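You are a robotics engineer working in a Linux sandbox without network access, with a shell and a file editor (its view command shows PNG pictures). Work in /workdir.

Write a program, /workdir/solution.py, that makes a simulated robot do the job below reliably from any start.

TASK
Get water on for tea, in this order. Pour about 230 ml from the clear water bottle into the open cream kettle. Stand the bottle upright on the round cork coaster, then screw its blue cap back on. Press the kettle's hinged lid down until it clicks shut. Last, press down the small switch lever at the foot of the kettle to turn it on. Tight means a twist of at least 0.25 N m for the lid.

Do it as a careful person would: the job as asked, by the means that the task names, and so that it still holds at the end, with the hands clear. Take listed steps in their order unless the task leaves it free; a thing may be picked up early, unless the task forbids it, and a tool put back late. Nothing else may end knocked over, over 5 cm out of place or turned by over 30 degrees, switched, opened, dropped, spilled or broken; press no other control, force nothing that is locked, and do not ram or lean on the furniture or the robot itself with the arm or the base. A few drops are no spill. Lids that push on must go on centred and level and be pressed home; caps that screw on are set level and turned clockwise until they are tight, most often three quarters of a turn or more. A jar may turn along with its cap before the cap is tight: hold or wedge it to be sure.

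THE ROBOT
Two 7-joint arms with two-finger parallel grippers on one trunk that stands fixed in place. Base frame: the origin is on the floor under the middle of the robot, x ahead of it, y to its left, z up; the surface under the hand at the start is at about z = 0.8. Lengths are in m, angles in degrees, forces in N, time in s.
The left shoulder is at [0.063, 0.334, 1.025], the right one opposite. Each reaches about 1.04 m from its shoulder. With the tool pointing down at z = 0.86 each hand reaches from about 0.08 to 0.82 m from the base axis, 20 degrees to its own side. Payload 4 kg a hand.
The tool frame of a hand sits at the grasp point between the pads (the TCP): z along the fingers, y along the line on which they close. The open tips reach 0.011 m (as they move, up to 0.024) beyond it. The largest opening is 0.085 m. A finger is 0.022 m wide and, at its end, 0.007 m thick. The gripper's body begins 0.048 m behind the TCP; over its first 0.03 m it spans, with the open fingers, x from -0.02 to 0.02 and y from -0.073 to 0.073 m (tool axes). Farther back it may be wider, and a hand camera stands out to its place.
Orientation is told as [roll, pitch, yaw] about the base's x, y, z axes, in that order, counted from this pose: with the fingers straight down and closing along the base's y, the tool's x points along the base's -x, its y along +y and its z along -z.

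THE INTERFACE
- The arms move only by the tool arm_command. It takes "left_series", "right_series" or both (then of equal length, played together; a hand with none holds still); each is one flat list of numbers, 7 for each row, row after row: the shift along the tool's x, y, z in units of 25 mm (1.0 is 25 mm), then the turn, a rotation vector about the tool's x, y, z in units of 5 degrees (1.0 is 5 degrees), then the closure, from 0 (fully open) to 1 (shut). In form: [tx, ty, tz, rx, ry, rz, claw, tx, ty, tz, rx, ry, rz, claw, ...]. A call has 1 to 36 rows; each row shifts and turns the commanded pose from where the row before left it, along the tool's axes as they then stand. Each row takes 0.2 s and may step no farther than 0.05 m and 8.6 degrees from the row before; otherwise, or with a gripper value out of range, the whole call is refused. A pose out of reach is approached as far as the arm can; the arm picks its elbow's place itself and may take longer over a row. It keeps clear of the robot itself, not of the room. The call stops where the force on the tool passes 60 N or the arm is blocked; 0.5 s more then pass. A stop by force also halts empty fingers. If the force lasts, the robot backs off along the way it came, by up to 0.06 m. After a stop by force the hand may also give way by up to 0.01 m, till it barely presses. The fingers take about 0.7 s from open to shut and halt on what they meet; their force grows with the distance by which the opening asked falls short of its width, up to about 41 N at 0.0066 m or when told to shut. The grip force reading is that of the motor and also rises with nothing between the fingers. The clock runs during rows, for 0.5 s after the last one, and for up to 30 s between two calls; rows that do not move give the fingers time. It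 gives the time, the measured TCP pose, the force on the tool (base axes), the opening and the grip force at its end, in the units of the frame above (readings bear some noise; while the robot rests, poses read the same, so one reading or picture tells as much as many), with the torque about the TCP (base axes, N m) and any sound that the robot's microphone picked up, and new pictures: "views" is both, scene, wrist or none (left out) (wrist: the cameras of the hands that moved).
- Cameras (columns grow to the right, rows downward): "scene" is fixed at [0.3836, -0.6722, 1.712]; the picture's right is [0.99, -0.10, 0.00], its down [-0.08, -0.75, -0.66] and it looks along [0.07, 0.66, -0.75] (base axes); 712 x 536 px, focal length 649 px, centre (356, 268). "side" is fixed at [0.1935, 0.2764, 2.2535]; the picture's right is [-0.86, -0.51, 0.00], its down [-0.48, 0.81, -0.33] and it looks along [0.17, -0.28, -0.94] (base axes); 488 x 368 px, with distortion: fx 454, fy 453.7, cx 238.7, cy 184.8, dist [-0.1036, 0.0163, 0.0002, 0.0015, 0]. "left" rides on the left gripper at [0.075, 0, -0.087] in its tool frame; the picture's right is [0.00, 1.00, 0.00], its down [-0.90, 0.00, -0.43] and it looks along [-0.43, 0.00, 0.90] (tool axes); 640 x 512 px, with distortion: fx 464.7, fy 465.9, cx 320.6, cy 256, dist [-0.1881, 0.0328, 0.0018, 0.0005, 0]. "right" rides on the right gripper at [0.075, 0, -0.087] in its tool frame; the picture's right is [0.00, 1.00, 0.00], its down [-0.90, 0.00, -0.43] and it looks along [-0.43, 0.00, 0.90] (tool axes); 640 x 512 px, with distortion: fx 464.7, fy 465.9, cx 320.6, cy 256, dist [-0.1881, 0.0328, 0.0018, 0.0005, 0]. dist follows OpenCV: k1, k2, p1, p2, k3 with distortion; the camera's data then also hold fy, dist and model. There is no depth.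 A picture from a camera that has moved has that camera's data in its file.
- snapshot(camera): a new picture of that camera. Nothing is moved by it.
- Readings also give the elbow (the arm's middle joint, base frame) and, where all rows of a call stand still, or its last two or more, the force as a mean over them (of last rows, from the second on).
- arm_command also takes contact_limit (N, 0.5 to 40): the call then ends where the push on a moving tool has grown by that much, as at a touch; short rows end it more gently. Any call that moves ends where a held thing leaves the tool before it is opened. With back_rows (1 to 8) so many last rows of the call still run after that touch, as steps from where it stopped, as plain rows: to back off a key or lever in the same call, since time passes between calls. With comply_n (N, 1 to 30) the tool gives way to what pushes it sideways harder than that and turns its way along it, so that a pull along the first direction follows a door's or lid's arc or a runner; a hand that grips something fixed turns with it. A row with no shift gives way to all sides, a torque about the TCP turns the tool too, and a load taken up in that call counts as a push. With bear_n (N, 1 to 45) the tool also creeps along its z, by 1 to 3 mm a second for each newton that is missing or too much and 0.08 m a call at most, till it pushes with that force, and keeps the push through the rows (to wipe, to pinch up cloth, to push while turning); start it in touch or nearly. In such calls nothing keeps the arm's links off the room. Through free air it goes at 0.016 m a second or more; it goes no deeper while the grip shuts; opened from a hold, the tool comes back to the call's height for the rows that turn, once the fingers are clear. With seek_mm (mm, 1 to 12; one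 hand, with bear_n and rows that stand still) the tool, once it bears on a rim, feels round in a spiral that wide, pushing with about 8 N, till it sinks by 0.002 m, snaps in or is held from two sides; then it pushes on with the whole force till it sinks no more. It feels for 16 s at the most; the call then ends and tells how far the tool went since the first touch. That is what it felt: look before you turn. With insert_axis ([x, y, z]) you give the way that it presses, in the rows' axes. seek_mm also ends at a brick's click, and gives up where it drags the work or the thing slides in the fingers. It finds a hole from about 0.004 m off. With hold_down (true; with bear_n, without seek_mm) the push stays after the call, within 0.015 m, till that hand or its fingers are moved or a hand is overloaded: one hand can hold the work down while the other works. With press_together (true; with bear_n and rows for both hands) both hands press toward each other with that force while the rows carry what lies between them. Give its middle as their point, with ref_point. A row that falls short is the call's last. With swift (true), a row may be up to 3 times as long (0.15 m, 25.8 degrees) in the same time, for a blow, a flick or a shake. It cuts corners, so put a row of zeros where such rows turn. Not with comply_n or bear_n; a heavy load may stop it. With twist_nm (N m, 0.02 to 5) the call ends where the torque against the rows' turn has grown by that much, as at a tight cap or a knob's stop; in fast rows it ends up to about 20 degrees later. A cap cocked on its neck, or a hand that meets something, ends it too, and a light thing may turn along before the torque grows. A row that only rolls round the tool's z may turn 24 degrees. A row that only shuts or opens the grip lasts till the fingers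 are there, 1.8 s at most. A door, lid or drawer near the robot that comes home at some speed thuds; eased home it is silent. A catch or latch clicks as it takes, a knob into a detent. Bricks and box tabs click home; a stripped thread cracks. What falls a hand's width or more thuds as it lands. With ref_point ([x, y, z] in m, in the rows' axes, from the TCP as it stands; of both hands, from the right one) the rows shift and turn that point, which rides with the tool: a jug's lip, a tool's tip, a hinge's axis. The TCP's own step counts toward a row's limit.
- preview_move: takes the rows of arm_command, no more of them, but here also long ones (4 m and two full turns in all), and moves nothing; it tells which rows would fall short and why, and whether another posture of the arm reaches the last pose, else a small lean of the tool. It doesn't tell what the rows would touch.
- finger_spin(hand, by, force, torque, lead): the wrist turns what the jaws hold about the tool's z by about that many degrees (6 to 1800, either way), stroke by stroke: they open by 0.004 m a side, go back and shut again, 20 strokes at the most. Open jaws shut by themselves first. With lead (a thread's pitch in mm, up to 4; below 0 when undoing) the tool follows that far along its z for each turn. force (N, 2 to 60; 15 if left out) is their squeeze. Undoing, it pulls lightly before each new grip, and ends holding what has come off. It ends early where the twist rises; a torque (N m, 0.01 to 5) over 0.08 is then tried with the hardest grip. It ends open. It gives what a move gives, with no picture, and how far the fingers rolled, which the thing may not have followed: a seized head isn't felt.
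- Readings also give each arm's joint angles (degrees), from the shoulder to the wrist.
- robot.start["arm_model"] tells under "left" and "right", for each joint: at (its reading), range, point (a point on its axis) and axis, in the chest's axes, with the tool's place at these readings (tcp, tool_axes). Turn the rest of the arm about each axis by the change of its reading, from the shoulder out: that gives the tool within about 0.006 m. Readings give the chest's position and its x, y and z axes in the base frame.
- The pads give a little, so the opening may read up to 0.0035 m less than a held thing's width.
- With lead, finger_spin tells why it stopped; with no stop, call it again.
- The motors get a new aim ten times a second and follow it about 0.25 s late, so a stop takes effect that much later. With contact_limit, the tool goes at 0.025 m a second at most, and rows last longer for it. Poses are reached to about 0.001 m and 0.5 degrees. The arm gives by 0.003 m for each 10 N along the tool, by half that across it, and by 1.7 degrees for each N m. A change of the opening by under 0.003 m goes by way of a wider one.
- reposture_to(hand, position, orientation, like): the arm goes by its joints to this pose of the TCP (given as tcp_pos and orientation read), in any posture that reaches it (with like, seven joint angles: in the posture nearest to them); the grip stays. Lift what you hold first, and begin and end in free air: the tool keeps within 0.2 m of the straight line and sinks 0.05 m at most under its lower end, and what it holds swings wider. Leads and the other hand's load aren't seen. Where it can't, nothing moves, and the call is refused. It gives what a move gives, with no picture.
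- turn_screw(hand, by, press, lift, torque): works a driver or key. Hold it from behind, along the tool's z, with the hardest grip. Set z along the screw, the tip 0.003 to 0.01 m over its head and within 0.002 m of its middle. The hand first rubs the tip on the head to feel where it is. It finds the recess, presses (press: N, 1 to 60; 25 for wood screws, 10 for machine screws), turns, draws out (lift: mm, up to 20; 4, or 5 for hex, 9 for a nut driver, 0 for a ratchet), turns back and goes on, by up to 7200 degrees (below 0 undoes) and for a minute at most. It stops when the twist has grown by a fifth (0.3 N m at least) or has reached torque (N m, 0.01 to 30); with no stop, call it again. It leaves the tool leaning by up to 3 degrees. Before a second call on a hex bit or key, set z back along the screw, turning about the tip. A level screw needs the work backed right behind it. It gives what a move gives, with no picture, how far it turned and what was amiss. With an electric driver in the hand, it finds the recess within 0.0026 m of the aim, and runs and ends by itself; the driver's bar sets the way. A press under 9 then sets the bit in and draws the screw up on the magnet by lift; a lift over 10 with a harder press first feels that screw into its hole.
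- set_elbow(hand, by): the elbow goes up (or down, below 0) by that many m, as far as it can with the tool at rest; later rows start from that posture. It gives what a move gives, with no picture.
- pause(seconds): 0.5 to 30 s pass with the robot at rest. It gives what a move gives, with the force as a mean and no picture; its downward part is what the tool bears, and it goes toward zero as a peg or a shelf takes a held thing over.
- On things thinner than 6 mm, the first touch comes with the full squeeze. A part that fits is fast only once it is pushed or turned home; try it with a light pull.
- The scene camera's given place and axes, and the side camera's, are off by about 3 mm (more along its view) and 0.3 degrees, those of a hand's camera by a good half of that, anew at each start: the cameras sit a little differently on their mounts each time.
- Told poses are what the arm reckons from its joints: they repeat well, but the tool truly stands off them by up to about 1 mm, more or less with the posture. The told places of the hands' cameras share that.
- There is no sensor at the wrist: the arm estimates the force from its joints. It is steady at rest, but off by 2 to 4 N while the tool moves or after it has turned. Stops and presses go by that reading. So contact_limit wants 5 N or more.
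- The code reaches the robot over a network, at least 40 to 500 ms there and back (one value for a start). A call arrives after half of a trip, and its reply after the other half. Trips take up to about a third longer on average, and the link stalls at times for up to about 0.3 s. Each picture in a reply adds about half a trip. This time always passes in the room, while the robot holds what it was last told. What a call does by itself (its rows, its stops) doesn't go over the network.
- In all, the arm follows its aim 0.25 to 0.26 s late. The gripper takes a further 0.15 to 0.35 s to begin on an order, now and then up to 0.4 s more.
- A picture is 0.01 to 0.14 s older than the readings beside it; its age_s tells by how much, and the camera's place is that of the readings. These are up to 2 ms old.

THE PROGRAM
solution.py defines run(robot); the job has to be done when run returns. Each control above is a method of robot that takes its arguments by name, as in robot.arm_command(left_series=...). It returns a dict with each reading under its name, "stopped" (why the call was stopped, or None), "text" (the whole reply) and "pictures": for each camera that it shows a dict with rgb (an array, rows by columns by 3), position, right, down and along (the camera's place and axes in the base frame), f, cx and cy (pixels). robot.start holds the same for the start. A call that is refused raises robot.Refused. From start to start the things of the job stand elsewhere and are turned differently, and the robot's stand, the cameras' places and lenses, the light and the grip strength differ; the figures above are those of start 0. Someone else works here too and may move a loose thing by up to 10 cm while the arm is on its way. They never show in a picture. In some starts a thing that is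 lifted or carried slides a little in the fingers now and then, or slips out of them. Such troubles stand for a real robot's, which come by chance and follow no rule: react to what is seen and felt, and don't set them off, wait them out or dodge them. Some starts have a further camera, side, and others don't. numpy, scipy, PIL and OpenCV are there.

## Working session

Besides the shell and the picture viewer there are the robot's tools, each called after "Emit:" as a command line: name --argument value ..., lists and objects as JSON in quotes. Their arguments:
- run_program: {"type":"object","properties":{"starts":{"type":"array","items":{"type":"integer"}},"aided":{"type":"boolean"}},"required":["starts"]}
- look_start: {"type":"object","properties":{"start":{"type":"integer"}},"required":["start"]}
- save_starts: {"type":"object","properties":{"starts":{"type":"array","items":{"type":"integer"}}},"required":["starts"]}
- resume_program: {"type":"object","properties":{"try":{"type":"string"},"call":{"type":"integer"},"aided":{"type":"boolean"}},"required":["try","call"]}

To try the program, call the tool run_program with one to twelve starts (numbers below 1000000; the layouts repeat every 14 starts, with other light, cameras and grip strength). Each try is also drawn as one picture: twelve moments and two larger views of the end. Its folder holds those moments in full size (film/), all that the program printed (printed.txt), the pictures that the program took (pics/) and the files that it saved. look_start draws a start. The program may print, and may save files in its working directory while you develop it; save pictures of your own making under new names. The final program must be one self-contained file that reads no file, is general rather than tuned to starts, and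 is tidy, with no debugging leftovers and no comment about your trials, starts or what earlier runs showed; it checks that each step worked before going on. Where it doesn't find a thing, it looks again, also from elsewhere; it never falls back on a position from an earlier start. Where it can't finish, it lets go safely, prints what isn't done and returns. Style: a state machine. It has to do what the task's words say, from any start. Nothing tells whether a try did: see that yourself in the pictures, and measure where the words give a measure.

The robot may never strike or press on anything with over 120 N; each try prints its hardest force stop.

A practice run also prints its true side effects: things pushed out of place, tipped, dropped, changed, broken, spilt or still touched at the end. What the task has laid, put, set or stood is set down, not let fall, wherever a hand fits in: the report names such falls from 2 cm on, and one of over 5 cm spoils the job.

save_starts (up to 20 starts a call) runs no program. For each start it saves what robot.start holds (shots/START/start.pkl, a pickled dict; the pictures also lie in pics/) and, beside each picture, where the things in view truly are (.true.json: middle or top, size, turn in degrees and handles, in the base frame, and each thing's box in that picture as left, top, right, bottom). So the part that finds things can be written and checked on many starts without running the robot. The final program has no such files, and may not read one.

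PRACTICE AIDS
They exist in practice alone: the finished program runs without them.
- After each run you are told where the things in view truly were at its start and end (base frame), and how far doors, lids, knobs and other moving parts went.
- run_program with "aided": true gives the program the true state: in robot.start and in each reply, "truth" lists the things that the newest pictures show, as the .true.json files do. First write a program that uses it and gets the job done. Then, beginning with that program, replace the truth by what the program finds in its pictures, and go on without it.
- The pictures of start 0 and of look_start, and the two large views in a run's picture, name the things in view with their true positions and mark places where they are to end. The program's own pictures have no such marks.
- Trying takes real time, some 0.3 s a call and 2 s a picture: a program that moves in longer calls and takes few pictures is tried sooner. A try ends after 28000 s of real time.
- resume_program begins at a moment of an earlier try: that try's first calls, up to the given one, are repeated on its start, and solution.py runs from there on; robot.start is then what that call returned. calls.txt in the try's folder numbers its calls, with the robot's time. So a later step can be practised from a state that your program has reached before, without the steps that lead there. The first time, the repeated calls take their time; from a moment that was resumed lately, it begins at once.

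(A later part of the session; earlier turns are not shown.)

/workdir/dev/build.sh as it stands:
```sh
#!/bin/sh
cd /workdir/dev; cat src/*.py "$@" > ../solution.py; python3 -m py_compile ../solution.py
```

```bash
cd /workdir; cat dev/src/c_match.py dev/src/d_clutter.py; cat dev/res.py dev/lg.sh dev/brief.sh dev/ed.py dev/data.py
```

```text
# ---------------------------------------------------------------- finding things

class Marks:
    """Probes on a thing, in its own frame: a channel is higher at each high point than at its low points.

    A probe counts only from the side that its normal faces; a zero normal faces all sides.
    """

    def __init__(self, channel, contrast, high, lows, normals=None):
        self.channel, self.contrast = channel, contrast
        self.points = np.array([high, *lows], np.float32)
        self.normals = np.zeros_like(high) if normals is None else normals

    def agreement(self, view, places, axes):
        """For each place of the thing: the summed agreement (-1 to 1 a probe), and the probes seen and facing."""
        points, normals = self.points @ axes.T, self.normals @ axes.T
        facing = (view.origin - places) @ normals.T >= (points[0] * normals).sum(axis=1)
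        values = view.sample(getattr(view, self.channel), places[:, None, None] + points)
        step = np.clip((values[:, 0] - values[:, 1:].max(axis=1)) / self.contrast, -1, 1)
        seen = facing & np.isfinite(step)
        return np.array([np.where(seen, step, 0).sum(axis=1), seen.sum(axis=1), facing.sum(axis=1)])


def score(shape, views, places, axes=np.eye(3), doubt=0.0):
    """How well a shape (a list of Marks) fits each place, from -1 to 1; few views count for less by the doubt."""
    places = np.atleast_2d(places)
    total, weight = np.zeros(len(places)), np.zeros(len(places))
    for view in views:
        pixels = view.project(places + axes @ shape[0].points[0].mean(axis=0))
        near = np.flatnonzero((np.abs(pixels - view.centre) < 1.3 * view.centre).all(axis=1))
        for chunk in np.array_split(near, len(near) // 4000 + 1) if len(near) else []:
            agreed, seen, facing = sum(marks.agreement(view, places[chunk], axes) for marks in shape)
            total[chunk] += agreed / np.maximum(facing, 1)
            weight[chunk] += seen / np.maximum(facing, 1)
    return total / np.maximum(weight + doubt, 0.7)


def grid(centre, reach, pitch):
    """Places on a grid round a centre, out to a reach along x, y and z."""
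    lines = (pitch * np.arange(-round(r / pitch), round(r / pitch) + 1) for r in reach)
    return centre + np.stack(np.meshgrid(*lines), axis=-1).reshape(-1, 3)


def refine(thing, views, place, margin, free, axes):
    """Moves a thing along the free axes to its best fit, with probes ever closer to its edges."""
    finest = max(0.0004, 1.5 * min(np.linalg.norm(view.origin - place) / view.focal[0] for view in views))
    while True:
        shape = thing(margin)
        for _ in range(4):
            places = grid(place, 0.75 * margin * free, margin / 4)
            place, before = places[score(shape, views, places, axes).argmax()], place
            if np.abs(place - before).max() < 0.6 * margin:
                break
        if margin <= finest:
            return place
        margin = max(margin / 2, finest)


def search(thing, views, centre, reach, margin, axes=np.eye(3)):
    """The place round a centre that fits a thing best, and its score."""
    shape, doubt = thing(margin), 0.15 * (len(views) - 1)
    places = grid(centre, reach, margin)
    scores = score(shape, views, places, axes, doubt)
    found, enough = [], 0.7 * scores.max()
    while len(found) < 3 and scores.max() >= enough:
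        peak = places[scores.argmax()]
        scores[np.linalg.norm(places - peak, axis=1) < 4 * margin] = -1
        place = refine(thing, views, peak, margin, np.sign(reach), axes)
        found.append((place, score(shape, views, place, axes, doubt)[0]))
    return max(found, key=lambda entry: entry[1], default=(centre, 0.0))


def outline(channel, contrast, radius, bottom, top, margin, count=16):
    """The outline of an upright cylinder seen from above: its near bottom edge and its far top edge."""
    out = np.tile(level(np.arange(count) * 360 / count), (2, 1))
    side = np.repeat([[1], [-1]], count, axis=0)
    edge = radius * out + np.where(side > 0, bottom, top) * UP
    return Marks(channel, contrast, edge - margin * out, [edge + margin * out], side * out)


def cap_shape(margin):
    return [outline("blue", 0.6, CAP_RADIUS, 0, CAP_HEIGHT, margin)]


def coaster_shape(margin):
    return [outline("cork", 0.5, COASTER_RADIUS, 0, COASTER_HEIGHT, margin, 24)]


def ring_shape(margin):
    """The blue ring on the bottle's neck, about its own middle: one line from afar, two edges from close by."""
    count = 12 if margin > 0.002 else 24
    out = np.tile(level(np.arange(count) * 360 / count), (2, 1))
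    side = np.repeat([[1], [-1]], count, axis=0)
    away = out - side * UP
    outer, inner = RING_RADIUS * out - 0.002 * side * UP, 0.0133 * out + 0.002 * side * UP
    if margin > 0.002:
        return [Marks("blue", 0.25, (outer + inner) / 2, [outer + margin * away, inner - margin * away], side * out)]
    return [Marks("blue", 0.4, edge - step * away, [edge + step * away], side * out)
            for edge, step in ((outer, 0.7 * margin), (inner, -0.7 * margin))]


def kettle_foot(margin):
    out = level(np.arange(0, 360, 15))
    edge = 0.08 * out + 0.036 * UP
    return [Marks("light", 1.0, edge - margin * out, [edge + margin * out], out)]


def kettle_rim(margin):
    out = level(np.r_[45:140:15, -45:-140:-15])
    edge = 0.0555 * out + KETTLE_HEIGHT * UP
    return [Marks("light", 0.7, edge + min(margin, 0.003) * out, [edge - margin * out])]


def kettle_gauge(margin):
    out, across = level(78.3), level(168.3)
    middle = np.linspace(0.075 * out + 0.066 * UP, 0.065 * out + 0.153 * UP, 8)
    side = np.repeat([across, -across], 8, axis=0)
    edge = np.tile(middle, (2, 1)) + 0.0124 * side
    return [Marks("light", 0.7, edge + margin * side, [edge - margin * side], np.tile(out, (16, 1)))]


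def water_shape(margin):
    out = level(np.arange(0, 360, 6))
    return [Marks("cool", 0.08, (0.0302 - margin) * out, [(0.0302 + margin) * out])]


def find_kettle(views, centre, reach, lid_open):
    """The kettle's place and heading, and its score."""
    def body(margin):
        return kettle_foot(margin) + [outline("light", -0.7, 0.0555 if lid_open else 0.063, KETTLE_HEIGHT, KETTLE_HEIGHT, margin)]

    def whole(margin):
        return kettle_foot(margin) + kettle_gauge(margin) + (kettle_rim(margin) if lid_open else [])

    def best_heading(headings, margin):
        return max(headings, key=lambda heading: score(kettle_gauge(margin), views, place, turn(UP, heading), 1)[0])

    place, fit = search(body, views, centre, reach, 0.006)
    heading = best_heading(np.arange(-180, 180, 3), 0.004)
    place = refine(whole, views, place, 0.004, np.array([1, 1, 0]), turn(UP, heading))
    heading = best_heading(heading + np.arange(-4, 4.1, 0.5), 0.002)
    return place, heading, min(fit, score(kettle_gauge(0.003), views, place, turn(UP, heading))[0])


# ---------------------------------------------------------------- mapping the clutter

FLAT_CAMERA = np.array([[230.0, 0, 175], [0, 230, 135], [0, 0, 1]])
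FLAT_SIZE = (350, 270)


def stereo_points(view, others):
    """Points of the room at which other views match a view's texture, found by a sweep through depth."""
    rays = np.dstack([*np.meshgrid(*map(np.arange, FLAT_SIZE)), np.ones(FLAT_SIZE[::-1])])
    rays = rays @ np.linalg.inv(FLAT_CAMERA).T
    flat = [each.sample(each.soft, each.origin + rays @ each.axes.T) for each in (view, *others)]
    rays = rays @ view.axes.T

    def window(image):
        return cv2.boxFilter(image, -1, (5, 5))

    def moments(image):
        whole = window(np.isfinite(image).astype(np.float32)) > 0.99
        image = cv2.patchNaNs(image.copy(), 0)
        mean = window(image)
        return image, mean, whole / np.sqrt(np.abs(window(image * image) - mean * mean) + 3e-4)

    image, mean, gain = moments(flat[0])
    nearness = np.linspace(1 / 0.85, 1 / 0.2, 120)
    fits = np.empty((len(nearness), *image.shape), np.float32)
    for fit, inverse in zip(fits, nearness):
        first = second = np.zeros_like(image)
        for other, picture in zip(others, flat[1:]):
            plane = other.axes.T @ (view.axes + inverse * np.outer(view.origin - other.origin, UP))
            warped = cv2.warpPerspective(picture, FLAT_CAMERA @ plane @ np.linalg.inv(FLAT_CAMERA), FLAT_SIZE,
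                                         flags=cv2.INTER_LINEAR | cv2.WARP_INVERSE_MAP, borderValue=np.nan)
            image2, mean2, gain2 = moments(warped)
            match = (window(image * image2) - mean * mean2) * gain * gain2
            first, second = np.maximum(first, match), np.maximum(second, np.minimum(first, match))
        fit[:] = (first + second) / 2
    best, top = fits.argmax(axis=0), fits.max(axis=0)
    fits[np.abs(np.arange(len(nearness), dtype=np.int16)[:, None, None] - best.astype(np.int16)) <= 4] = 0
    sure = (top > 0.75) & (top > fits.max(axis=0) + 0.05)
    return view.origin + rays[sure] / nearness[best[sure], None]


def map_clutter(sweeps):
    """The points above the table on which at least three views agree; a sweep is one camera's row of views."""
    clouds = []
    for views in sweeps:
        for view in views:
            others = sorted(views, key=lambda other: np.linalg.norm(other.origin - view.origin))[1:4]
            points = stereo_points(view, others)
            clouds.append(points[points[:, 2] > TABLE_Z + 0.025])
    points = np.vstack(clouds)
    votes = sum(cKDTree(cloud).query(points, distance_upper_bound=0.005)[0] < np.inf for cloud in clouds)
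    cells = np.unique(np.round(points[votes >= 3] / 0.004), axis=0) * 0.004
    return cells[cKDTree(cells).query_ball_point(cells, 0.013, return_length=True) >= 16]


class Clutter:
    """What stands on the table, as columns under the mapped points, and the wall behind them."""

    def __init__(self, points):
        self.points = points
        self.wall_x = np.percentile(points[:, 0], 98) if len(points) else np.inf

    def remove(self, place, radius, height):
        inside = np.linalg.norm((self.points - place)[:, :2], axis=1) < radius
        self.points = self.points[~(inside & (self.points[:, 2] < place[2] + height))]
        self.__dict__.pop("columns", None)

    def add(self, points):
        self.points = np.vstack([self.points, points])
        self.__dict__.pop("columns", None)

    @cached_property
    def columns(self):
        layers = [self.points, [[0, 0, 0]]]
        for height in np.arange(TABLE_Z + 0.02, 1.2, 0.008):
            feet = np.unique(self.points[self.points[:, 2] > height, :2], axis=0)
            layers.append(np.column_stack([feet, np.full(len(feet), height)]))
        return cKDTree(np.vstack(layers))

    def clearance(self, poses, spheres):
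        """The least room that the spheres of a hand have on the way through these poses."""
        centres = np.array([place + spheres[:, :3] @ axes.T for place, axes in along(poses, 0.02, 10)])
        room = np.minimum(self.columns.query(centres, distance_upper_bound=0.1)[0], self.wall_x - centres[..., 0])
        return (room - spheres[:, 3]).min()

import sys,glob,subprocess,re
run,state=sys.argv[1:3]; k=int(sys.argv[3]) if len(sys.argv)>3 else 0
f=sorted(glob.glob(f'/workdir/runs/{run}/job_*_{state}.pkl'),key=lambda x:int(re.search(r'job_(\d+)',x)[1]))[k]; n=int(re.search(r'job_(\d+)',f)[1])
open('/workdir/dev/_res.py','w').write(f'\nRESUME={open(f,"rb").read()!r}\nRESUME_N={n}\nRESUME_STATE={state!r}\n')
subprocess.run(['/workdir/dev/build.sh','dbg.py','_res.py',*sys.argv[4:]]); print('resume',run,'call',n)
#!/bin/sh
# lg.sh RUN [from-pattern]
sed -n "/${2:-== take_bottle}/,\$p" /workdir/runs/$1/log.txt | grep -v '^  File\|^    ~\|snap \|^    [a-z_ ,.]*[=(:]\|^  *[~^]\+$\|every row is in reach' | sed 's/np.float64//g; s/arm_com //; s/, / /g' | cut -c1-${3:-190}
#!/bin/sh
# brief.sh RUN... : states, setbacks, stops, truth jumps
for r in "$@"; do echo "#### $r"; grep -h '^!!\|REFUSED\|out of reach\|stopped\|Error\|heard' /workdir/runs/$r/log.txt | grep -v 'force on the tool changed by as much' | sed 's/ w 0.*\] *\[/ [/; s/arm_com //; s/, / /g' | cut -c1-230; done
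def sub(name,*pairs):
    p='/workdir/dev/'+(name if name.endswith('.py') else {'a':'src/a_geometry.py','b':'src/b_view.py','c':'src/c_match.py','d':'src/d_clutter.py','e':'src/e_hand.py','f':'src/f_job.py'}[name]); s=open(p).read()
    for a,b in zip(pairs[::2],pairs[1::2]):
        if isinstance(a,tuple):
            i=s.index(a[0]); j=s.index(a[1],i+1) if a[1] else len(s); s=s[:i]+b+s[j:]
        else:
            assert s.count(a)==1,(s.count(a),a); s=s.replace(a,b)
    open(p,'w').write(s)
import sys,glob,json,pickle,os,time,warnings
warnings.filterwarnings('ignore')
sys.path.insert(0,'/workdir')
for f in sorted(glob.glob('/workdir/dev/src/*.py')): exec(compile(open(f).read(),f,'exec'))
from mont import mont
np.set_printoptions(suppress=True,precision=4,linewidth=200)
def pic(fn):
    fn=fn.replace('.png',''); d=json.load(open(fn+'.json')); d['rgb']=cv2.imread(fn+'.png')[:,:,::-1].copy(); return d
def survey(s):
    d=f'/workdir/runs/{"010" if s in (1,6) else "011"}_start{s}'
    f=sorted(x for x in glob.glob(d+'/pics/*.png') if x.endswith(('left.png','right.png')) and '/000_' not in x)
    return [View(pic(x),.085) for x in f]
def truth(s):
    th={}
    for f in glob.glob(f'/workdir/shots/{s}/pics/*.true.json'):
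        for t in json.load(open(f))['things']: th[t['name']]=t
    k=np.array(th['kettle']['centre'][:2])+[0,.034]; off=np.round((k-[.55,-.25])/.05)*.05
    return dict(bottle=np.array(th['water bottle']['centre'][:2]),coaster=np.array(th['coaster'].get('top',th['coaster'].get('centre'))[:2]),kettle=k,cap=off+[.53,.17],off=off)
def show(fn,im): cv2.imwrite('/workdir/v/'+fn,np.clip(im,0,255).astype('u1')[...,::-1] if im.ndim==3 else np.clip(im,0,255).astype('u1'))
def toolpose(v):
    """tool pose from a view, by the nominal mount"""
    c2t=(np.array([[0,1,0],[-1,0,0],[0,0,1]])@turn([0,1,0],CAMERA_PITCH)).T
    R=v.axes@c2t.T; return v.origin-R@CAMERA_MOUNT,R
```

```bash
cd /workdir; echo "ATTEMPTS = 2" > dev/att2.py; dev/build.sh dbg.py att2.py; wc -l solution.py
```

```text
1153 solution.py
```

Emit:
run_program --starts '[20,21,22,23,24,25]' --aided true

```text
start 20: the program ran to its end; ended at 466 s after 193 calls; force stops 0; side effects: kettle was pushed out of place; picture: runs/017_start20/film.png
truly, at the start (base frame, m): water bottle middle [0.741, 0.116, 0.906], turned -107.0 degrees; kettle middle [0.6, -0.234, 0.914], turned -90.0 degrees; coaster top [0.443, 0.304, 0.806], turned -103.0 degrees; kettle lid middle [0.6, -0.255, 1.072], turned to 82.0 degrees (shut 0.0, open 82.0); kettle switch middle [0.503, -0.258, 0.838], turned to 0.0 degrees (shut 0.0, open 14.0); tumbler middle [0.48, 0.15, 0.846], turned -90.0 degrees; spray bottle trigger middle [0.67, 0.317, 1.025], turned to -0.0 degrees (shut 0.0, open 20.0); mug middle [0.49, 0.01, 0.847], turned -120.0 degrees; teaspoon middle [0.435, -0.1, 0.807], turned -85.0 degrees; lid middle [0.63, 0.01, 0.907], turned -90.0 degrees
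truly, at the end (base frame, m): water bottle middle [0.447, 0.304, 0.912], turned -72.0 degrees; kettle middle [0.616, -0.227, 0.914], turned -47.0 degrees; coaster top [0.443, 0.304, 0.806], turned -103.0 degrees; kettle lid middle [0.632, -0.243, 1.072], turned to 81.9 degrees (shut 0.0, open 82.0); kettle switch middle [0.562, -0.311, 0.838], turned to 0.0 degrees (shut 0.0, open 14.0); spray bottle trigger middle [0.67, 0.317, 1.025], turned to -0.0 degrees (shut 0.0, open 20.0); dish cloth middle [0.571, 0.589, 0.801], its own corners [[0.41, 0.742, 0.801], [0.418, 0.439, 0.802], [0.722, 0.442, 0.801], [0.714, 0.744, 0.803]], 100% lying open
truly, parts that move: kettle lid turns from 0 (shut) to 82 (open) degrees: 82 at the start, 81.8 to 82 on the way, 81.9 at the end; kettle switch turns from 0 (shut) to 14 (open) degrees: 0 at the start, 0 to 0 on the way, 0 at the end; spray bottle trigger turns from 0 (shut) to 20 (open) degrees: -0 at the start, -0 to -0 on the way, -0 at the end; top sideboard drawer slides from 0 (shut) to 308 (open) mm: 0 at the start, 0 to 0 on the way, 0 at the end
pour: the controller broke the call off; the robot may have moved
take_cap: the held cap is not to be seen
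take_cap: the held cap is not to be seen
Not done: screw the cap on; shut the lid; switch the kettle on

start 21: the program ran to its end; ended at 330 s after 141 calls; force stops 0; side effects: none; picture: runs/017_start21/film.png
truly, at the start (base frame, m): water bottle middle [0.697, -0.008, 0.906], turned -5.0 degrees; kettle middle [0.55, -0.284, 0.914], turned -90.0 degrees; coaster top [0.466, 0.32, 0.806], turned 70.0 degrees; kettle lid middle [0.55, -0.305, 1.072], turned to 82.0 degrees (shut 0.0, open 82.0); kettle switch middle [0.453, -0.308, 0.838], turned to 0.0 degrees (shut 0.0, open 14.0); teaspoon middle [0.385, -0.15, 0.807], turned -85.0 degrees; lid middle [0.58, -0.04, 0.907], turned -90.0 degrees; mug middle [0.44, -0.04, 0.847], turned -120.0 degrees
truly, at the end (base frame, m): water bottle middle [0.472, 0.321, 0.912], turned 35.0 degrees; kettle middle [0.55, -0.284, 0.914], turned -90.0 degrees; coaster top [0.466, 0.32, 0.806], turned 69.0 degrees; kettle lid middle [0.551, -0.256, 1.015], turned to -0.0 degrees (shut 0.0, open 82.0); kettle switch middle [0.454, -0.307, 0.828], turned to 14.0 degrees (shut 0.0, open 14.0); lid middle [0.472, 0.321, 1.016], turned 105.0 degrees; dish cloth middle [0.521, 0.539, 0.801], its own corners [[0.36, 0.692, 0.801], [0.368, 0.389, 0.802], [0.672, 0.392, 0.801], [0.664, 0.694, 0.803]], 100% lying open; first commentary volume middle [0.633, 0.473, 1.602], turned -90.0 degrees; kettle base middle [0.55, -0.252, 0.811], turned -90.0 degrees; hymnal middle [0.613, 0.338, 1.57], turned -90.0 degrees; daily readings book middle [0.618, 0.363, 1.582], turned -90.0 degrees; second commentary volume middle [0.633, 0.436, 1.602], turned -90.0 degrees
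truly, parts that move: kettle lid turns from 0 (shut) to 82 (open) degrees: 82 at the start, -0 to 82 on the way, -0 at the end; kettle switch turns from 0 (shut) to 14 (open) degrees: 0 at the start, 0 to 14 on the way, 14 at the end; spray bottle trigger turns from 0 (shut) to 20 (open) degrees: -0 at the start, -0 to -0 on the way, -0 at the end; top sideboard drawer slides from 0 (shut) to 308 (open) mm: 0 at the start, 0 to 0 on the way, 0 at the end

start 22: the program ran to its end; ended at 346 s after 141 calls; force stops 0; side effects: none; picture: runs/017_start22/film.png
truly, at the start (base frame, m): water bottle middle [0.705, 0.111, 0.906], turned 23.0 degrees; kettle middle [0.6, -0.234, 0.914], turned -90.0 degrees; coaster top [0.449, 0.269, 0.806], turned -64.0 degrees; kettle lid middle [0.6, -0.255, 1.072], turned to 82.0 degrees (shut 0.0, open 82.0); kettle switch middle [0.503, -0.258, 0.838], turned to 0.0 degrees (shut 0.0, open 14.0); spray bottle trigger middle [0.67, 0.317, 1.025], turned to -0.0 degrees (shut 0.0, open 20.0); teaspoon middle [0.435, -0.1, 0.807], turned -85.0 degrees; tumbler middle [0.48, 0.15, 0.846], turned -90.0 degrees
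truly, at the end (base frame, m): water bottle middle [0.453, 0.271, 0.912], turned 58.0 degrees; kettle middle [0.6, -0.234, 0.914], turned -90.0 degrees; coaster top [0.449, 0.269, 0.806], turned -64.0 degrees; kettle lid middle [0.601, -0.206, 1.015], turned to -0.0 degrees (shut 0.0, open 82.0); kettle switch middle [0.504, -0.257, 0.829], turned to 14.0 degrees (shut 0.0, open 14.0); lid middle [0.453, 0.271, 1.016], turned 120.0 degrees; spray bottle trigger middle [0.67, 0.317, 1.025], turned to -0.0 degrees (shut 0.0, open 20.0); dish cloth middle [0.571, 0.589, 0.801], its own corners [[0.41, 0.742, 0.801], [0.418, 0.439, 0.802], [0.722, 0.442, 0.801], [0.714, 0.744, 0.803]], 100% lying open
truly, parts that move: kettle lid turns from 0 (shut) to 82 (open) degrees: 82 at the start, -0 to 82 on the way, -0 at the end; kettle switch turns from 0 (shut) to 14 (open) degrees: 0 at the start, 0 to 14 on the way, 14 at the end; spray bottle trigger turns from 0 (shut) to 20 (open) degrees: -0 at the start, -0 to -0 on the way, -0 at the end; top sideboard drawer slides from 0 (shut) to 308 (open) mm: 0 at the start, 0 to 0 on the way, 0 at the end

start 23: the program ran to its end; ended at 370 s after 170 calls; force stops 0; side effects: none; picture: runs/017_start23/film.png
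truly, at the start (base frame, m): water bottle middle [0.793, 0.023, 0.906], turned 173.0 degrees; kettle middle [0.65, -0.284, 0.914], turned -90.0 degrees; coaster top [0.529, 0.286, 0.806], turned 64.0 degrees; kettle lid middle [0.65, -0.305, 1.072], turned to 82.0 degrees (shut 0.0, open 82.0); kettle switch middle [0.553, -0.308, 0.838], turned to 0.0 degrees (shut 0.0, open 14.0)
truly, at the end (base frame, m): water bottle middle [0.53, 0.289, 0.912], turned -140.0 degrees; kettle middle [0.65, -0.284, 0.914], turned -90.0 degrees; coaster top [0.529, 0.286, 0.806], turned 63.0 degrees; kettle lid middle [0.651, -0.256, 1.015], turned to -0.0 degrees (shut 0.0, open 82.0); kettle switch middle [0.554, -0.307, 0.828], turned to 14.0 degrees (shut 0.0, open 14.0); lid middle [0.53, 0.289, 1.016], turned 118.0 degrees; spray bottle trigger middle [0.72, 0.267, 1.025], turned to -0.0 degrees (shut 0.0, open 20.0); bookend middle [0.72, 0.616, 1.56], turned -90.0 degrees
truly, parts that move: kettle lid turns from 0 (shut) to 82 (open) degrees: 82 at the start, -0 to 82 on the way, -0 at the end; kettle switch turns from 0 (shut) to 14 (open) degrees: 0 at the start, 0 to 14 on the way, 14 at the end; spray bottle trigger turns from 0 (shut) to 20 (open) degrees: -0 at the start, -0 to -0 on the way, -0 at the end; top sideboard drawer slides from 0 (shut) to 308 (open) mm: 0 at the start, 0 to 0 on the way, 0 at the end; right sideboard door turns from 0 (shut) to 108 (open) degrees: 0 at the start, 0 to 0 on the way, 0 at the end
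survey: the bottle is not to be seen

start 24: the program ran to its end; ended at 425 s after 187 calls; force stops 0; side effects: none; picture: runs/017_start24/film.png
truly, at the start (base frame, m): water bottle middle [0.812, 0.177, 0.906], turned 130.0 degrees; kettle middle [0.65, -0.234, 0.914], turned -90.0 degrees; coaster top [0.598, 0.355, 0.806], turned -138.0 degrees; kettle lid middle [0.65, -0.255, 1.072], turned to 82.0 degrees (shut 0.0, open 82.0); kettle switch middle [0.553, -0.258, 0.838], turned to 0.0 degrees (shut 0.0, open 14.0); tumbler middle [0.53, 0.15, 0.846], turned -90.0 degrees; teaspoon middle [0.485, -0.1, 0.807], turned -85.0 degrees
truly, at the end (base frame, m): water bottle middle [0.602, 0.354, 0.912], turned 156.0 degrees; kettle middle [0.65, -0.234, 0.914], turned -90.0 degrees; coaster top [0.599, 0.355, 0.806], turned -138.0 degrees; kettle lid middle [0.651, -0.206, 1.015], turned to -0.0 degrees (shut 0.0, open 82.0); kettle switch middle [0.554, -0.257, 0.828], turned to 14.0 degrees (shut 0.0, open 14.0); lid middle [0.602, 0.354, 1.016], turned 91.0 degrees
truly, parts that move: kettle lid turns from 0 (shut) to 82 (open) degrees: 82 at the start, -0 to 82 on the way, -0 at the end; kettle switch turns from 0 (shut) to 14 (open) degrees: 0 at the start, 0 to 14 on the way, 14 at the end; spray bottle trigger turns from 0 (shut) to 20 (open) degrees: -0 at the start, -0 to -0 on the way, -0 at the end; top sideboard drawer slides from 0 (shut) to 308 (open) mm: 0 at the start, 0 to 0 on the way, 0 at the end; right sideboard door turns from 0 (shut) to 108 (open) degrees: 0 at the start, 0 to 0 on the way, 0 at the end
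take_cap: the held cap is not to be seen

start 25: the program ran to its end; ended at 505 s after 195 calls; force stops 0; side effects: none; picture: runs/017_start25/film.png
truly, at the start (base frame, m): water bottle middle [0.696, -0.037, 0.906], turned 100.0 degrees; kettle middle [0.55, -0.284, 0.914], turned -90.0 degrees; coaster top [0.444, 0.284, 0.806], turned 66.0 degrees; kettle lid middle [0.55, -0.305, 1.072], turned to 82.0 degrees (shut 0.0, open 82.0); kettle switch middle [0.453, -0.308, 0.838], turned to 0.0 degrees (shut 0.0, open 14.0); tumbler middle [0.43, 0.1, 0.846], turned -90.0 degrees; lid middle [0.58, -0.04, 0.907], turned -90.0 degrees; mug middle [0.44, -0.04, 0.847], turned -120.0 degrees; spray bottle middle [0.62, 0.23, 0.935], turned -90.0 degrees; tea tin middle [0.58, -0.04, 0.856], turned -90.0 degrees
truly, at the end (base frame, m): water bottle middle [0.447, 0.287, 0.912], turned 176.0 degrees; kettle middle [0.55, -0.284, 0.914], turned -90.0 degrees; coaster top [0.444, 0.284, 0.806], turned 65.0 degrees; kettle lid middle [0.551, -0.256, 1.015], turned to -0.0 degrees (shut 0.0, open 82.0); kettle switch middle [0.454, -0.307, 0.828], turned to 14.0 degrees (shut 0.0, open 14.0); lid middle [0.447, 0.287, 1.016], turned 120.0 degrees; dish cloth middle [0.521, 0.539, 0.801], its own corners [[0.36, 0.692, 0.801], [0.368, 0.389, 0.802], [0.672, 0.392, 0.801], [0.664, 0.694, 0.803]], 100% lying open; kettle base middle [0.55, -0.252, 0.811], turned -90.0 degrees
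truly, parts that move: kettle lid turns from 0 (shut) to 82 (open) degrees: 82 at the start, -0 to 82 on the way, -0 at the end; kettle switch turns from 0 (shut) to 14 (open) degrees: 0 at the start, 0 to 14 on the way, 14 at the end; spray bottle trigger turns from 0 (shut) to 20 (open) degrees: -0 at the start, -0 to -0 on the way, -0 at the end; top sideboard drawer slides from 0 (shut) to 308 (open) mm: 0 at the start, 0 to 0 on the way, 0 at the end; right sideboard door turns from 0 (shut) to 108 (open) degrees: 0 at the start, 0 to 0 on the way, 0 at the end
stand_bottle: the right hand was stopped: stopped in row 5 (right hand): the arm was blocked (arm near the robot's body); the commanded pose is now the measured one
```

```bash
cd /workdir; dev/brief.sh 017_start2{0,1,2,3,4,5}; dev/lg.sh 017_start20 "== take_bottle" 200 | head -70
```

```text
#### 017_start20
44 pause REFUSED the controller broke the call off; the robot may have moved
!! SETBACK take_cap the held cap is not to be seen
!! SETBACK take_cap the held cap is not to be seen
#### 017_start21
103 finger_ l t 253.2 [0.476 0.3232 1.0342] w 0.0472 q [-39 26 -60 89 23 78 131] F [-1.0 1.2 0.2] {'by': 360 'force': 20 'torque': 0.5 'lead': 2.7} ['fingers rolled: 263.0' 'strokes: 3' 'stopped: the twist at the wrist rose to the
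121 r t 294.4 [0.5419 -0.2235 1.0775] ['heard: click']
137 r t 321.6 [0.4451 -0.3069 0.8558] w 0.0 q [12 27 39 131 -72 46 135] F [-0.9 -0.4 0.9] {'contact_limit': 8} ['heard: click']
#### 017_start22
100 l t 238.6 [0.4533 0.2698 1.0391] w 0.0317 q [20 13 14 93 -3 74 -95] F [-0.4 0.4 -0.6] {'bear_n': 8 'seek_mm': 5} ['the left tool went since the first touch: [-0.0014 -0.0018 -0.0063]' 'stopped in row 4 (left hand): it sank and
103 finger_ l t 267.9 [0.4533 0.2695 1.0362] w 0.0472 q [8 13 -1 93 1 74 -1] F [-2.5 -0.5 0.2] {'by': 360 'force': 20 'torque': 0.5 'lead': 2.7} ['fingers rolled: 272.0' 'strokes: 4' 'stopped: the twist at the wrist rose to the to
121 r t 306.7 [0.5956 -0.1743 1.0764] ['heard: click']
137 r t 336.7 [0.5022 -0.2612 0.8572] w 0.0 q [15 30 30 121 -68 43 122] F [-0.6 1.1 3.6] {'contact_limit': 8} ['heard: click']
#### 017_start23
!! SETBACK survey the bottle is not to be seen
128 l t 272.3 [0.5313 0.288 1.0383] w 0.0316 q [12 23 11 79 -4 78 -92] F [-0.8 0.5 0.8] {'bear_n': 8 'seek_mm': 5} ['the left tool went since the first touch: [-0.0008 -0.0043 -0.0061]' 'stopped in row 4 (left hand): it sank and b
131 finger_ l t 292.1 [0.5312 0.2887 1.0361] w 0.0475 q [-16 27 -34 78 15 80 110] F [-0.9 0.7 -0.2] {'by': 360 'force': 20 'torque': 0.5 'lead': 2.7} ['fingers rolled: 263.0' 'strokes: 3' 'stopped: the twist at the wrist rose to t
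149 r t 330.7 [0.6459 -0.2244 1.0761] ['heard: click']
166 r t 361.1 [0.5464 -0.3069 0.8569] w 0.0 q [-1 32 17 113 -60 41 115] F [-0.7 0.0 0.3] {'contact_limit': 8} ['heard: click']
#### 017_start24
!! SETBACK take_cap the held cap is not to be seen
146 l t 321.5 [0.6046 0.3581 1.039] w 0.0313 q [0 34 6 61 -3 85 -84] F [1.6 -0.9 1.1] {'bear_n': 8 'seek_mm': 5} ['the left tool went since the first touch: [-0.0013 -0.0026 -0.0062]' 'stopped in row 4 (left hand): it sank and bea
149 finger_ l t 350.8 [0.6046 0.3553 1.0365] w 0.0473 q [-8 35 -11 61 6 86 11] F [2.7 -1.7 1.8] {'by': 360 'force': 20 'torque': 0.5 'lead': 2.7} ['fingers rolled: 271.0' 'strokes: 4' 'stopped: the twist at the wrist rose to the t
167 r t 388.0 [0.6415 -0.172 1.0767] ['heard: click']
183 r t 416.8 [0.5456 -0.2577 0.857] w 0.0 q [-8 31 -3 114 -50 30 102] F [0.3 1.8 2.2] {'contact_limit': 8} ['heard: click']
#### 017_start25
56 r t 176.7 [0.4459 0.2843 0.9419] w 0.0597 q [-90 -48 -139 98 -4 -13 -31] F [-0.8 1.4 0.9] {'contact_limit': 6} ['stops so far: 1' 'stopped in row 4 (right hand): the arm was blocked; the commanded pose is now the measured one']
58 r t 180.9 [0.4207 0.2634 0.9619] ['stops so far: 2' "stopped in row 5 (right hand): the arm was blocked (arm near the robot's body); the commanded pose is now the measured one"]
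!! SETBACK stand_bottle the right hand was stopped: stopped in row 5 (right hand): the arm was blocked (arm near the robot's body); the commanded pose is now the measured one
89 reposture_to REFUSED it found no way there; nothing moved
90 reposture_to REFUSED it found no way there; nothing moved
154 l t 390.9 [0.4462 0.2869 1.0392] w 0.0315 q [13 12 9 95 -2 73 -94] F [3.1 -1.8 2.2] {'bear_n': 8 'seek_mm': 5} ['the left tool went since the first touch: [-0.0025 -0.0016 -0.0061]' 'stops so far: 2' 'stopped in row 4 (left ha
157 finger_ l t 421.3 [0.4466 0.2863 1.0364] w 0.0471 q [3 12 -4 95 1 73 3] F [1.5 0.7 -0.2] {'by': 360 'force': 20 'torque': 0.5 'lead': 2.7} ['stops so far: 2' 'fingers rolled: 272.0' 'strokes: 4' 'stopped: the twist at the wris
175 r t 461.9 [0.5417 -0.2238 1.078] ['heard: click' 'stops so far: 2']
191 r t 494.9 [0.4446 -0.3102 0.8557] w 0.0 q [11 27 39 131 -71 47 136] F [2.7 -2.8 1.2] {'contact_limit': 8} ['heard: click' 'stops so far: 2']
== take_bottle after call 24 cpu 26
25 r t 63.9 [0.4204 -0.3605 1.2193] w 0.0852 q [1 -27 7 114 -2 44 7] F [-7.7 7.4 5.3]  
    ranked [(15 24) (10 27) (20 20) (5 31) (25 16)]
26 r t 68.4 [0.4198 0.0778 1.2222] w 0.0852 q [-48 -30 -84 94 0 34 -36] F [-5.4 7.9 5.4]  
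27 r t 71.9 [0.6161 0.0804 1.0097] w 0.0852 q [-103 -41 -130 100 -13 -4 -22] F [-6.5 6.3 7.5]  
    search ring_shape [0.7367 0.1149 1.001 ] fit 0.76 d [-5.4  2.4  0. ]
29 r t 74.0 [0.6787 0.0984 0.9704] w 0.0852 q [-113 -48 -138 91 -12 -4 -23] F [-7.2 5.2 4.8]  
    search ring_shape [0.7371 0.1137 1.001 ] fit 0.67 d [ 0.4 -1.2  0. ]
31 r t 75.6 [0.7205 0.1093 0.9445] w 0.0852 q [-119 -53 -142 83 -12 -4 -24] F [-7.3 6.1 4.8]  
    search ring_shape [0.7391 0.1143 1.001 ] fit 0.73 d [2.  0.5 0. ]
33 r t 76.8 [0.7385 0.114 0.9349] w 0.0852 q [-121 -55 -142 79 -12 -2 -24] F [-8.3 6.1 5.7]  
34 r t 78.7 [0.7382 0.1145 0.9359] w 0.0604 q [-121 -55 -142 79 -12 -3 -23] F [-5.9 7.1 6.2]  
    search water_shape [0.7374 0.1145 0.9409] fit 0.62 d [-1.7  0.3 40.9]
35 r t 80.1 [0.7347 0.1123 0.9639] w 0.0604 q [-120 -52 -142 79 -11 0 -23] F [-7.0 7.7 1.6]  
      TRUTH water bottle [0.741 0.116 0.906] -> [0.738 0.113 0.935] 0
    search ring_shape [ 0.0033 -0.0017  0.0625] fit 0.70 d [ 3.3 -1.7 -3.5]
    look_at_held_bottle [ 3.25   -1.7125 62.5375]
37 r t 83.5 [0.6227 0.083 1.1296] w 0.0604 q [-100 -33 -124 88 -7 15 -24] F [-5.4 6.1 1.4]  
      TRUTH water bottle [0.738 0.113 0.935] -> [0.626 0.084 1.1] 1
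    search ring_shape [ 0.004  -0.0013  0.0614] fit 0.78 d [ 4.  -1.3 -4.7]
    look_at_held_bottle [ 3.9875 -1.3125 61.35  ]
== pour after call 38 cpu 27
    ranked [(-25 31) (-35 26) (-15 32) (-5 34)]
39 r t 87.7 [0.6791 -0.053 1.1372] w 0.0604 q [-113 -61 -100 46 -9 74 -64] F [-6.2 6.2 1.4]  
      TRUTH water bottle [0.626 0.084 1.1] -> [0.682 -0.056 1.108] 1
    search ring_shape [ 0.0037 -0.0018  0.062 ] fit 0.80 d [ 3.7 -1.8 -4. ]
    look_at_held_bottle [ 3.6875 -1.7875 62.0125]
41 r t 92.5 [0.6382 -0.129 1.1022] w 0.0604 q [-97 -34 -107 109 -32 0 -78] F [-4.4 4.9 0.9]  
42 r t 100.3 [0.6416 -0.1219 1.1028] w 0.0604 q [-112 -26 -130 119 -26 -28 -95] F [-5.0 5.2 -0.9]  
43 r t 102.2 [0.6415 -0.121 1.1041] w 0.0604 q [-114 -26 -133 120 -25 -32 -99] F [-4.3 3.8 -0.7]  
44 pause REFUSED the controller broke the call off; the robot may have moved
== recover after call 44 cpu 27
45 repostu l t 119.7 [0.42 0.5403 1.2195] w 0.0852 q [-11 -20 12 110 13 40 -12] F [1.7 -1.1 1.1]  
46 r t 126.1 [0.6415 -0.1211 1.1287] w 0.0604 q [-109 -20 -124 105 24 6 -45] F [-8.2 7.6 4.0]  
    ranked [(10 13) (20 13) (0 13) (30 13) (-10 13)]
47 r t 133.1 [0.7388 0.114 1.1306] w 0.0604 q [-122 -43 -144 61 8 28 -38] F [-7.1 6.1 3.9]  
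48 r t 136.7 [0.7399 0.1141 0.9597] w 0.06 q [-117 -56 -136 75 6 6 -48] F [-6.0 6.3 3.9]  
49 r t 140.3 [0.7402 0.1138 0.938] w 0.0604 q [-116 -59 -135 76 4 4 -49] F [-1.1 1.9 1.0] {'contact_limit': 6} ["stopped in row 15 (right hand): the force on the tool changed by as much as was asked; 
50 r t 141.9 [0.7406 0.1139 0.938] w 0.0604 q [-116 -59 -135 76 4 4 -49] F [-0.1 -0.4 1.7] {'contact_limit': 6} ["stopped in row 5 (right hand): the force on the tool changed by as much as was asked; 
51 r t 143.1 [0.7399 0.1138 0.9378] w 0.0852 q [-116 -59 -135 76 4 4 -49] F [0.3 -2.5 -1.0]  
52 r t 145.0 [0.6719 0.1016 0.9783] w 0.0852 q [-106 -52 -129 88 4 3 -48] F [0.0 -0.6 -0.4]  
53 r t 148.8 [0.4211 0.0845 1.2197] w 0.0852 q [-53 -29 -94 90 16 40 -54] F [-0.4 0.4 0.0]  
54 repostu r t 154.1 [0.42 -0.3596 1.2207] w 0.0852 q [2 -27 7 114 -2 44 7] F [0.1 -0.8 1.4]  
55 repostu l t 154.9 [0.4197 0.54 1.2198] w 0.0852 q [-11 -20 12 110 13 40 -12] F [0.8 -0.9 -0.2]  
56 l t 155.8 [0.4197 0.54 1.2198] w 0.0852 q [-11 -20 12 110 13 40 -12] F [0.8 -0.8 0.0]  
57 r t 156.6 [0.42 -0.3596 1.2209] w 0.0852 q [2 -27 7 113 -2 44 7] F [0.2 -0.1 0.3]  
== survey after call 57 cpu 28
58 r t 158.5 [0.3703 -0.3584 1.2268] w 0.0852 q [6 -35 12 115 -3 49 12] F [-0.2 -4.6 -0.6]  
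      TRUTH water bottle [0.682 -0.056 1.108] -> [0.768 0.119 0.906] 0
      TRUTH kettle [0.6 -0.234 0.914] -> [0.616 -0.227 0.914] 0
      TRUTH kettle lid [0.6 -0.255 1.072] -> [0.632 -0.243 1.072] 
      TRUTH kettle switch [0.503 -0.258 0.838] -> [0.562 -0.311 0.838] 
60 r t 160.8 [0.4331 -0.254 1.2297] w 0.0852 q [4 -28 -4 118 -5 32 4] F [0.4 -2.0 -1.9]  
62 r t 162.4 [0.3698 -0.1553 1.2265] w 0.0852 q [-1 -30 -23 112 -5 45 -8] F [-1.2 -2.9 -0.7]  
64 r t 164.0 [0.4311 -0.0476 1.2304] w 0.0852 q [-16 -20 -48 107 1 30 -18] F [-0.9 -2.3 -1.4]  
66 r t 165.7 [0.3678 0.0487 1.2265] w 0.0852 q [-27 -20 -70 96 2 43 -26] F [2.2 -1.7 -1.1]  
68 r t 168.8 [0.4219 -0.3608 1.2192] w 0.0852 q [2 -27 8 114 -3 43 8] F [0.1 -1.3 -0.9]  
69 l t 170.5 [0.3706 0.4381 1.2275] w 0.0852 q [16 -36 29 112 2 51 20] F [1.5 0.4 0.8]  
71 l t 172.0 [0.4335 0.3333 1.2297] w 0.0852 q [18 -30 17 118 -3 34 14] F [0.7 0.5 1.6]  
73 l t 173.6 [0.3691 0.235 1.2277] w 0.0852 q [11 -33 -3 115 -3 47 2] F [1.9 -0.1 2.1]  
75 l t 175.6 [0.4323 0.1283 1.2299] w 0.0852 q [5 -22 -20 114 -2 29 -7] F [0.4 -0.6 1.1]  
77 l t 177.2 [0.3685 0.0321 1.2275] w 0.0852 q [-2 -21 -41 105 2 42 -20] F [1.2 0.1 2.1]  
79 l t 181.1 [0.4207 0.54 1.2188] w 0.0852 q [-15 -19 10 110 10 40 -9] F [1.7 -2.1 1.0]  
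    search body [ 0.5948 -0.2052  0.8   ] fit 0.72 d [ -15.2 -280.2    0. ]
    search coaster_shape [0.4469 0.3023 0.8   ] fit 0.64 d [-163.1  227.2    0. ]
    search ring_shape [0.7661 0.1162 1.004 ] fit 0.21 d [156.1  41.2   0. ]
    search ring_shape [0.7697 0.115  1.001 ] fit 0.25 d [ 3.5 -1.2  0. ]
    search cap_shape [0.5835 0.2175 0.8   ] fit 0.70 d [-26.5 142.5   0. ]
== take_bottle after call 79 cpu 58
80 r t 211.2 [0.4215 -0.3605 1.2192] w 0.0852 q [2 -27 7 114 -3 43 8] F [0.6 -3.8 0.9]  
```

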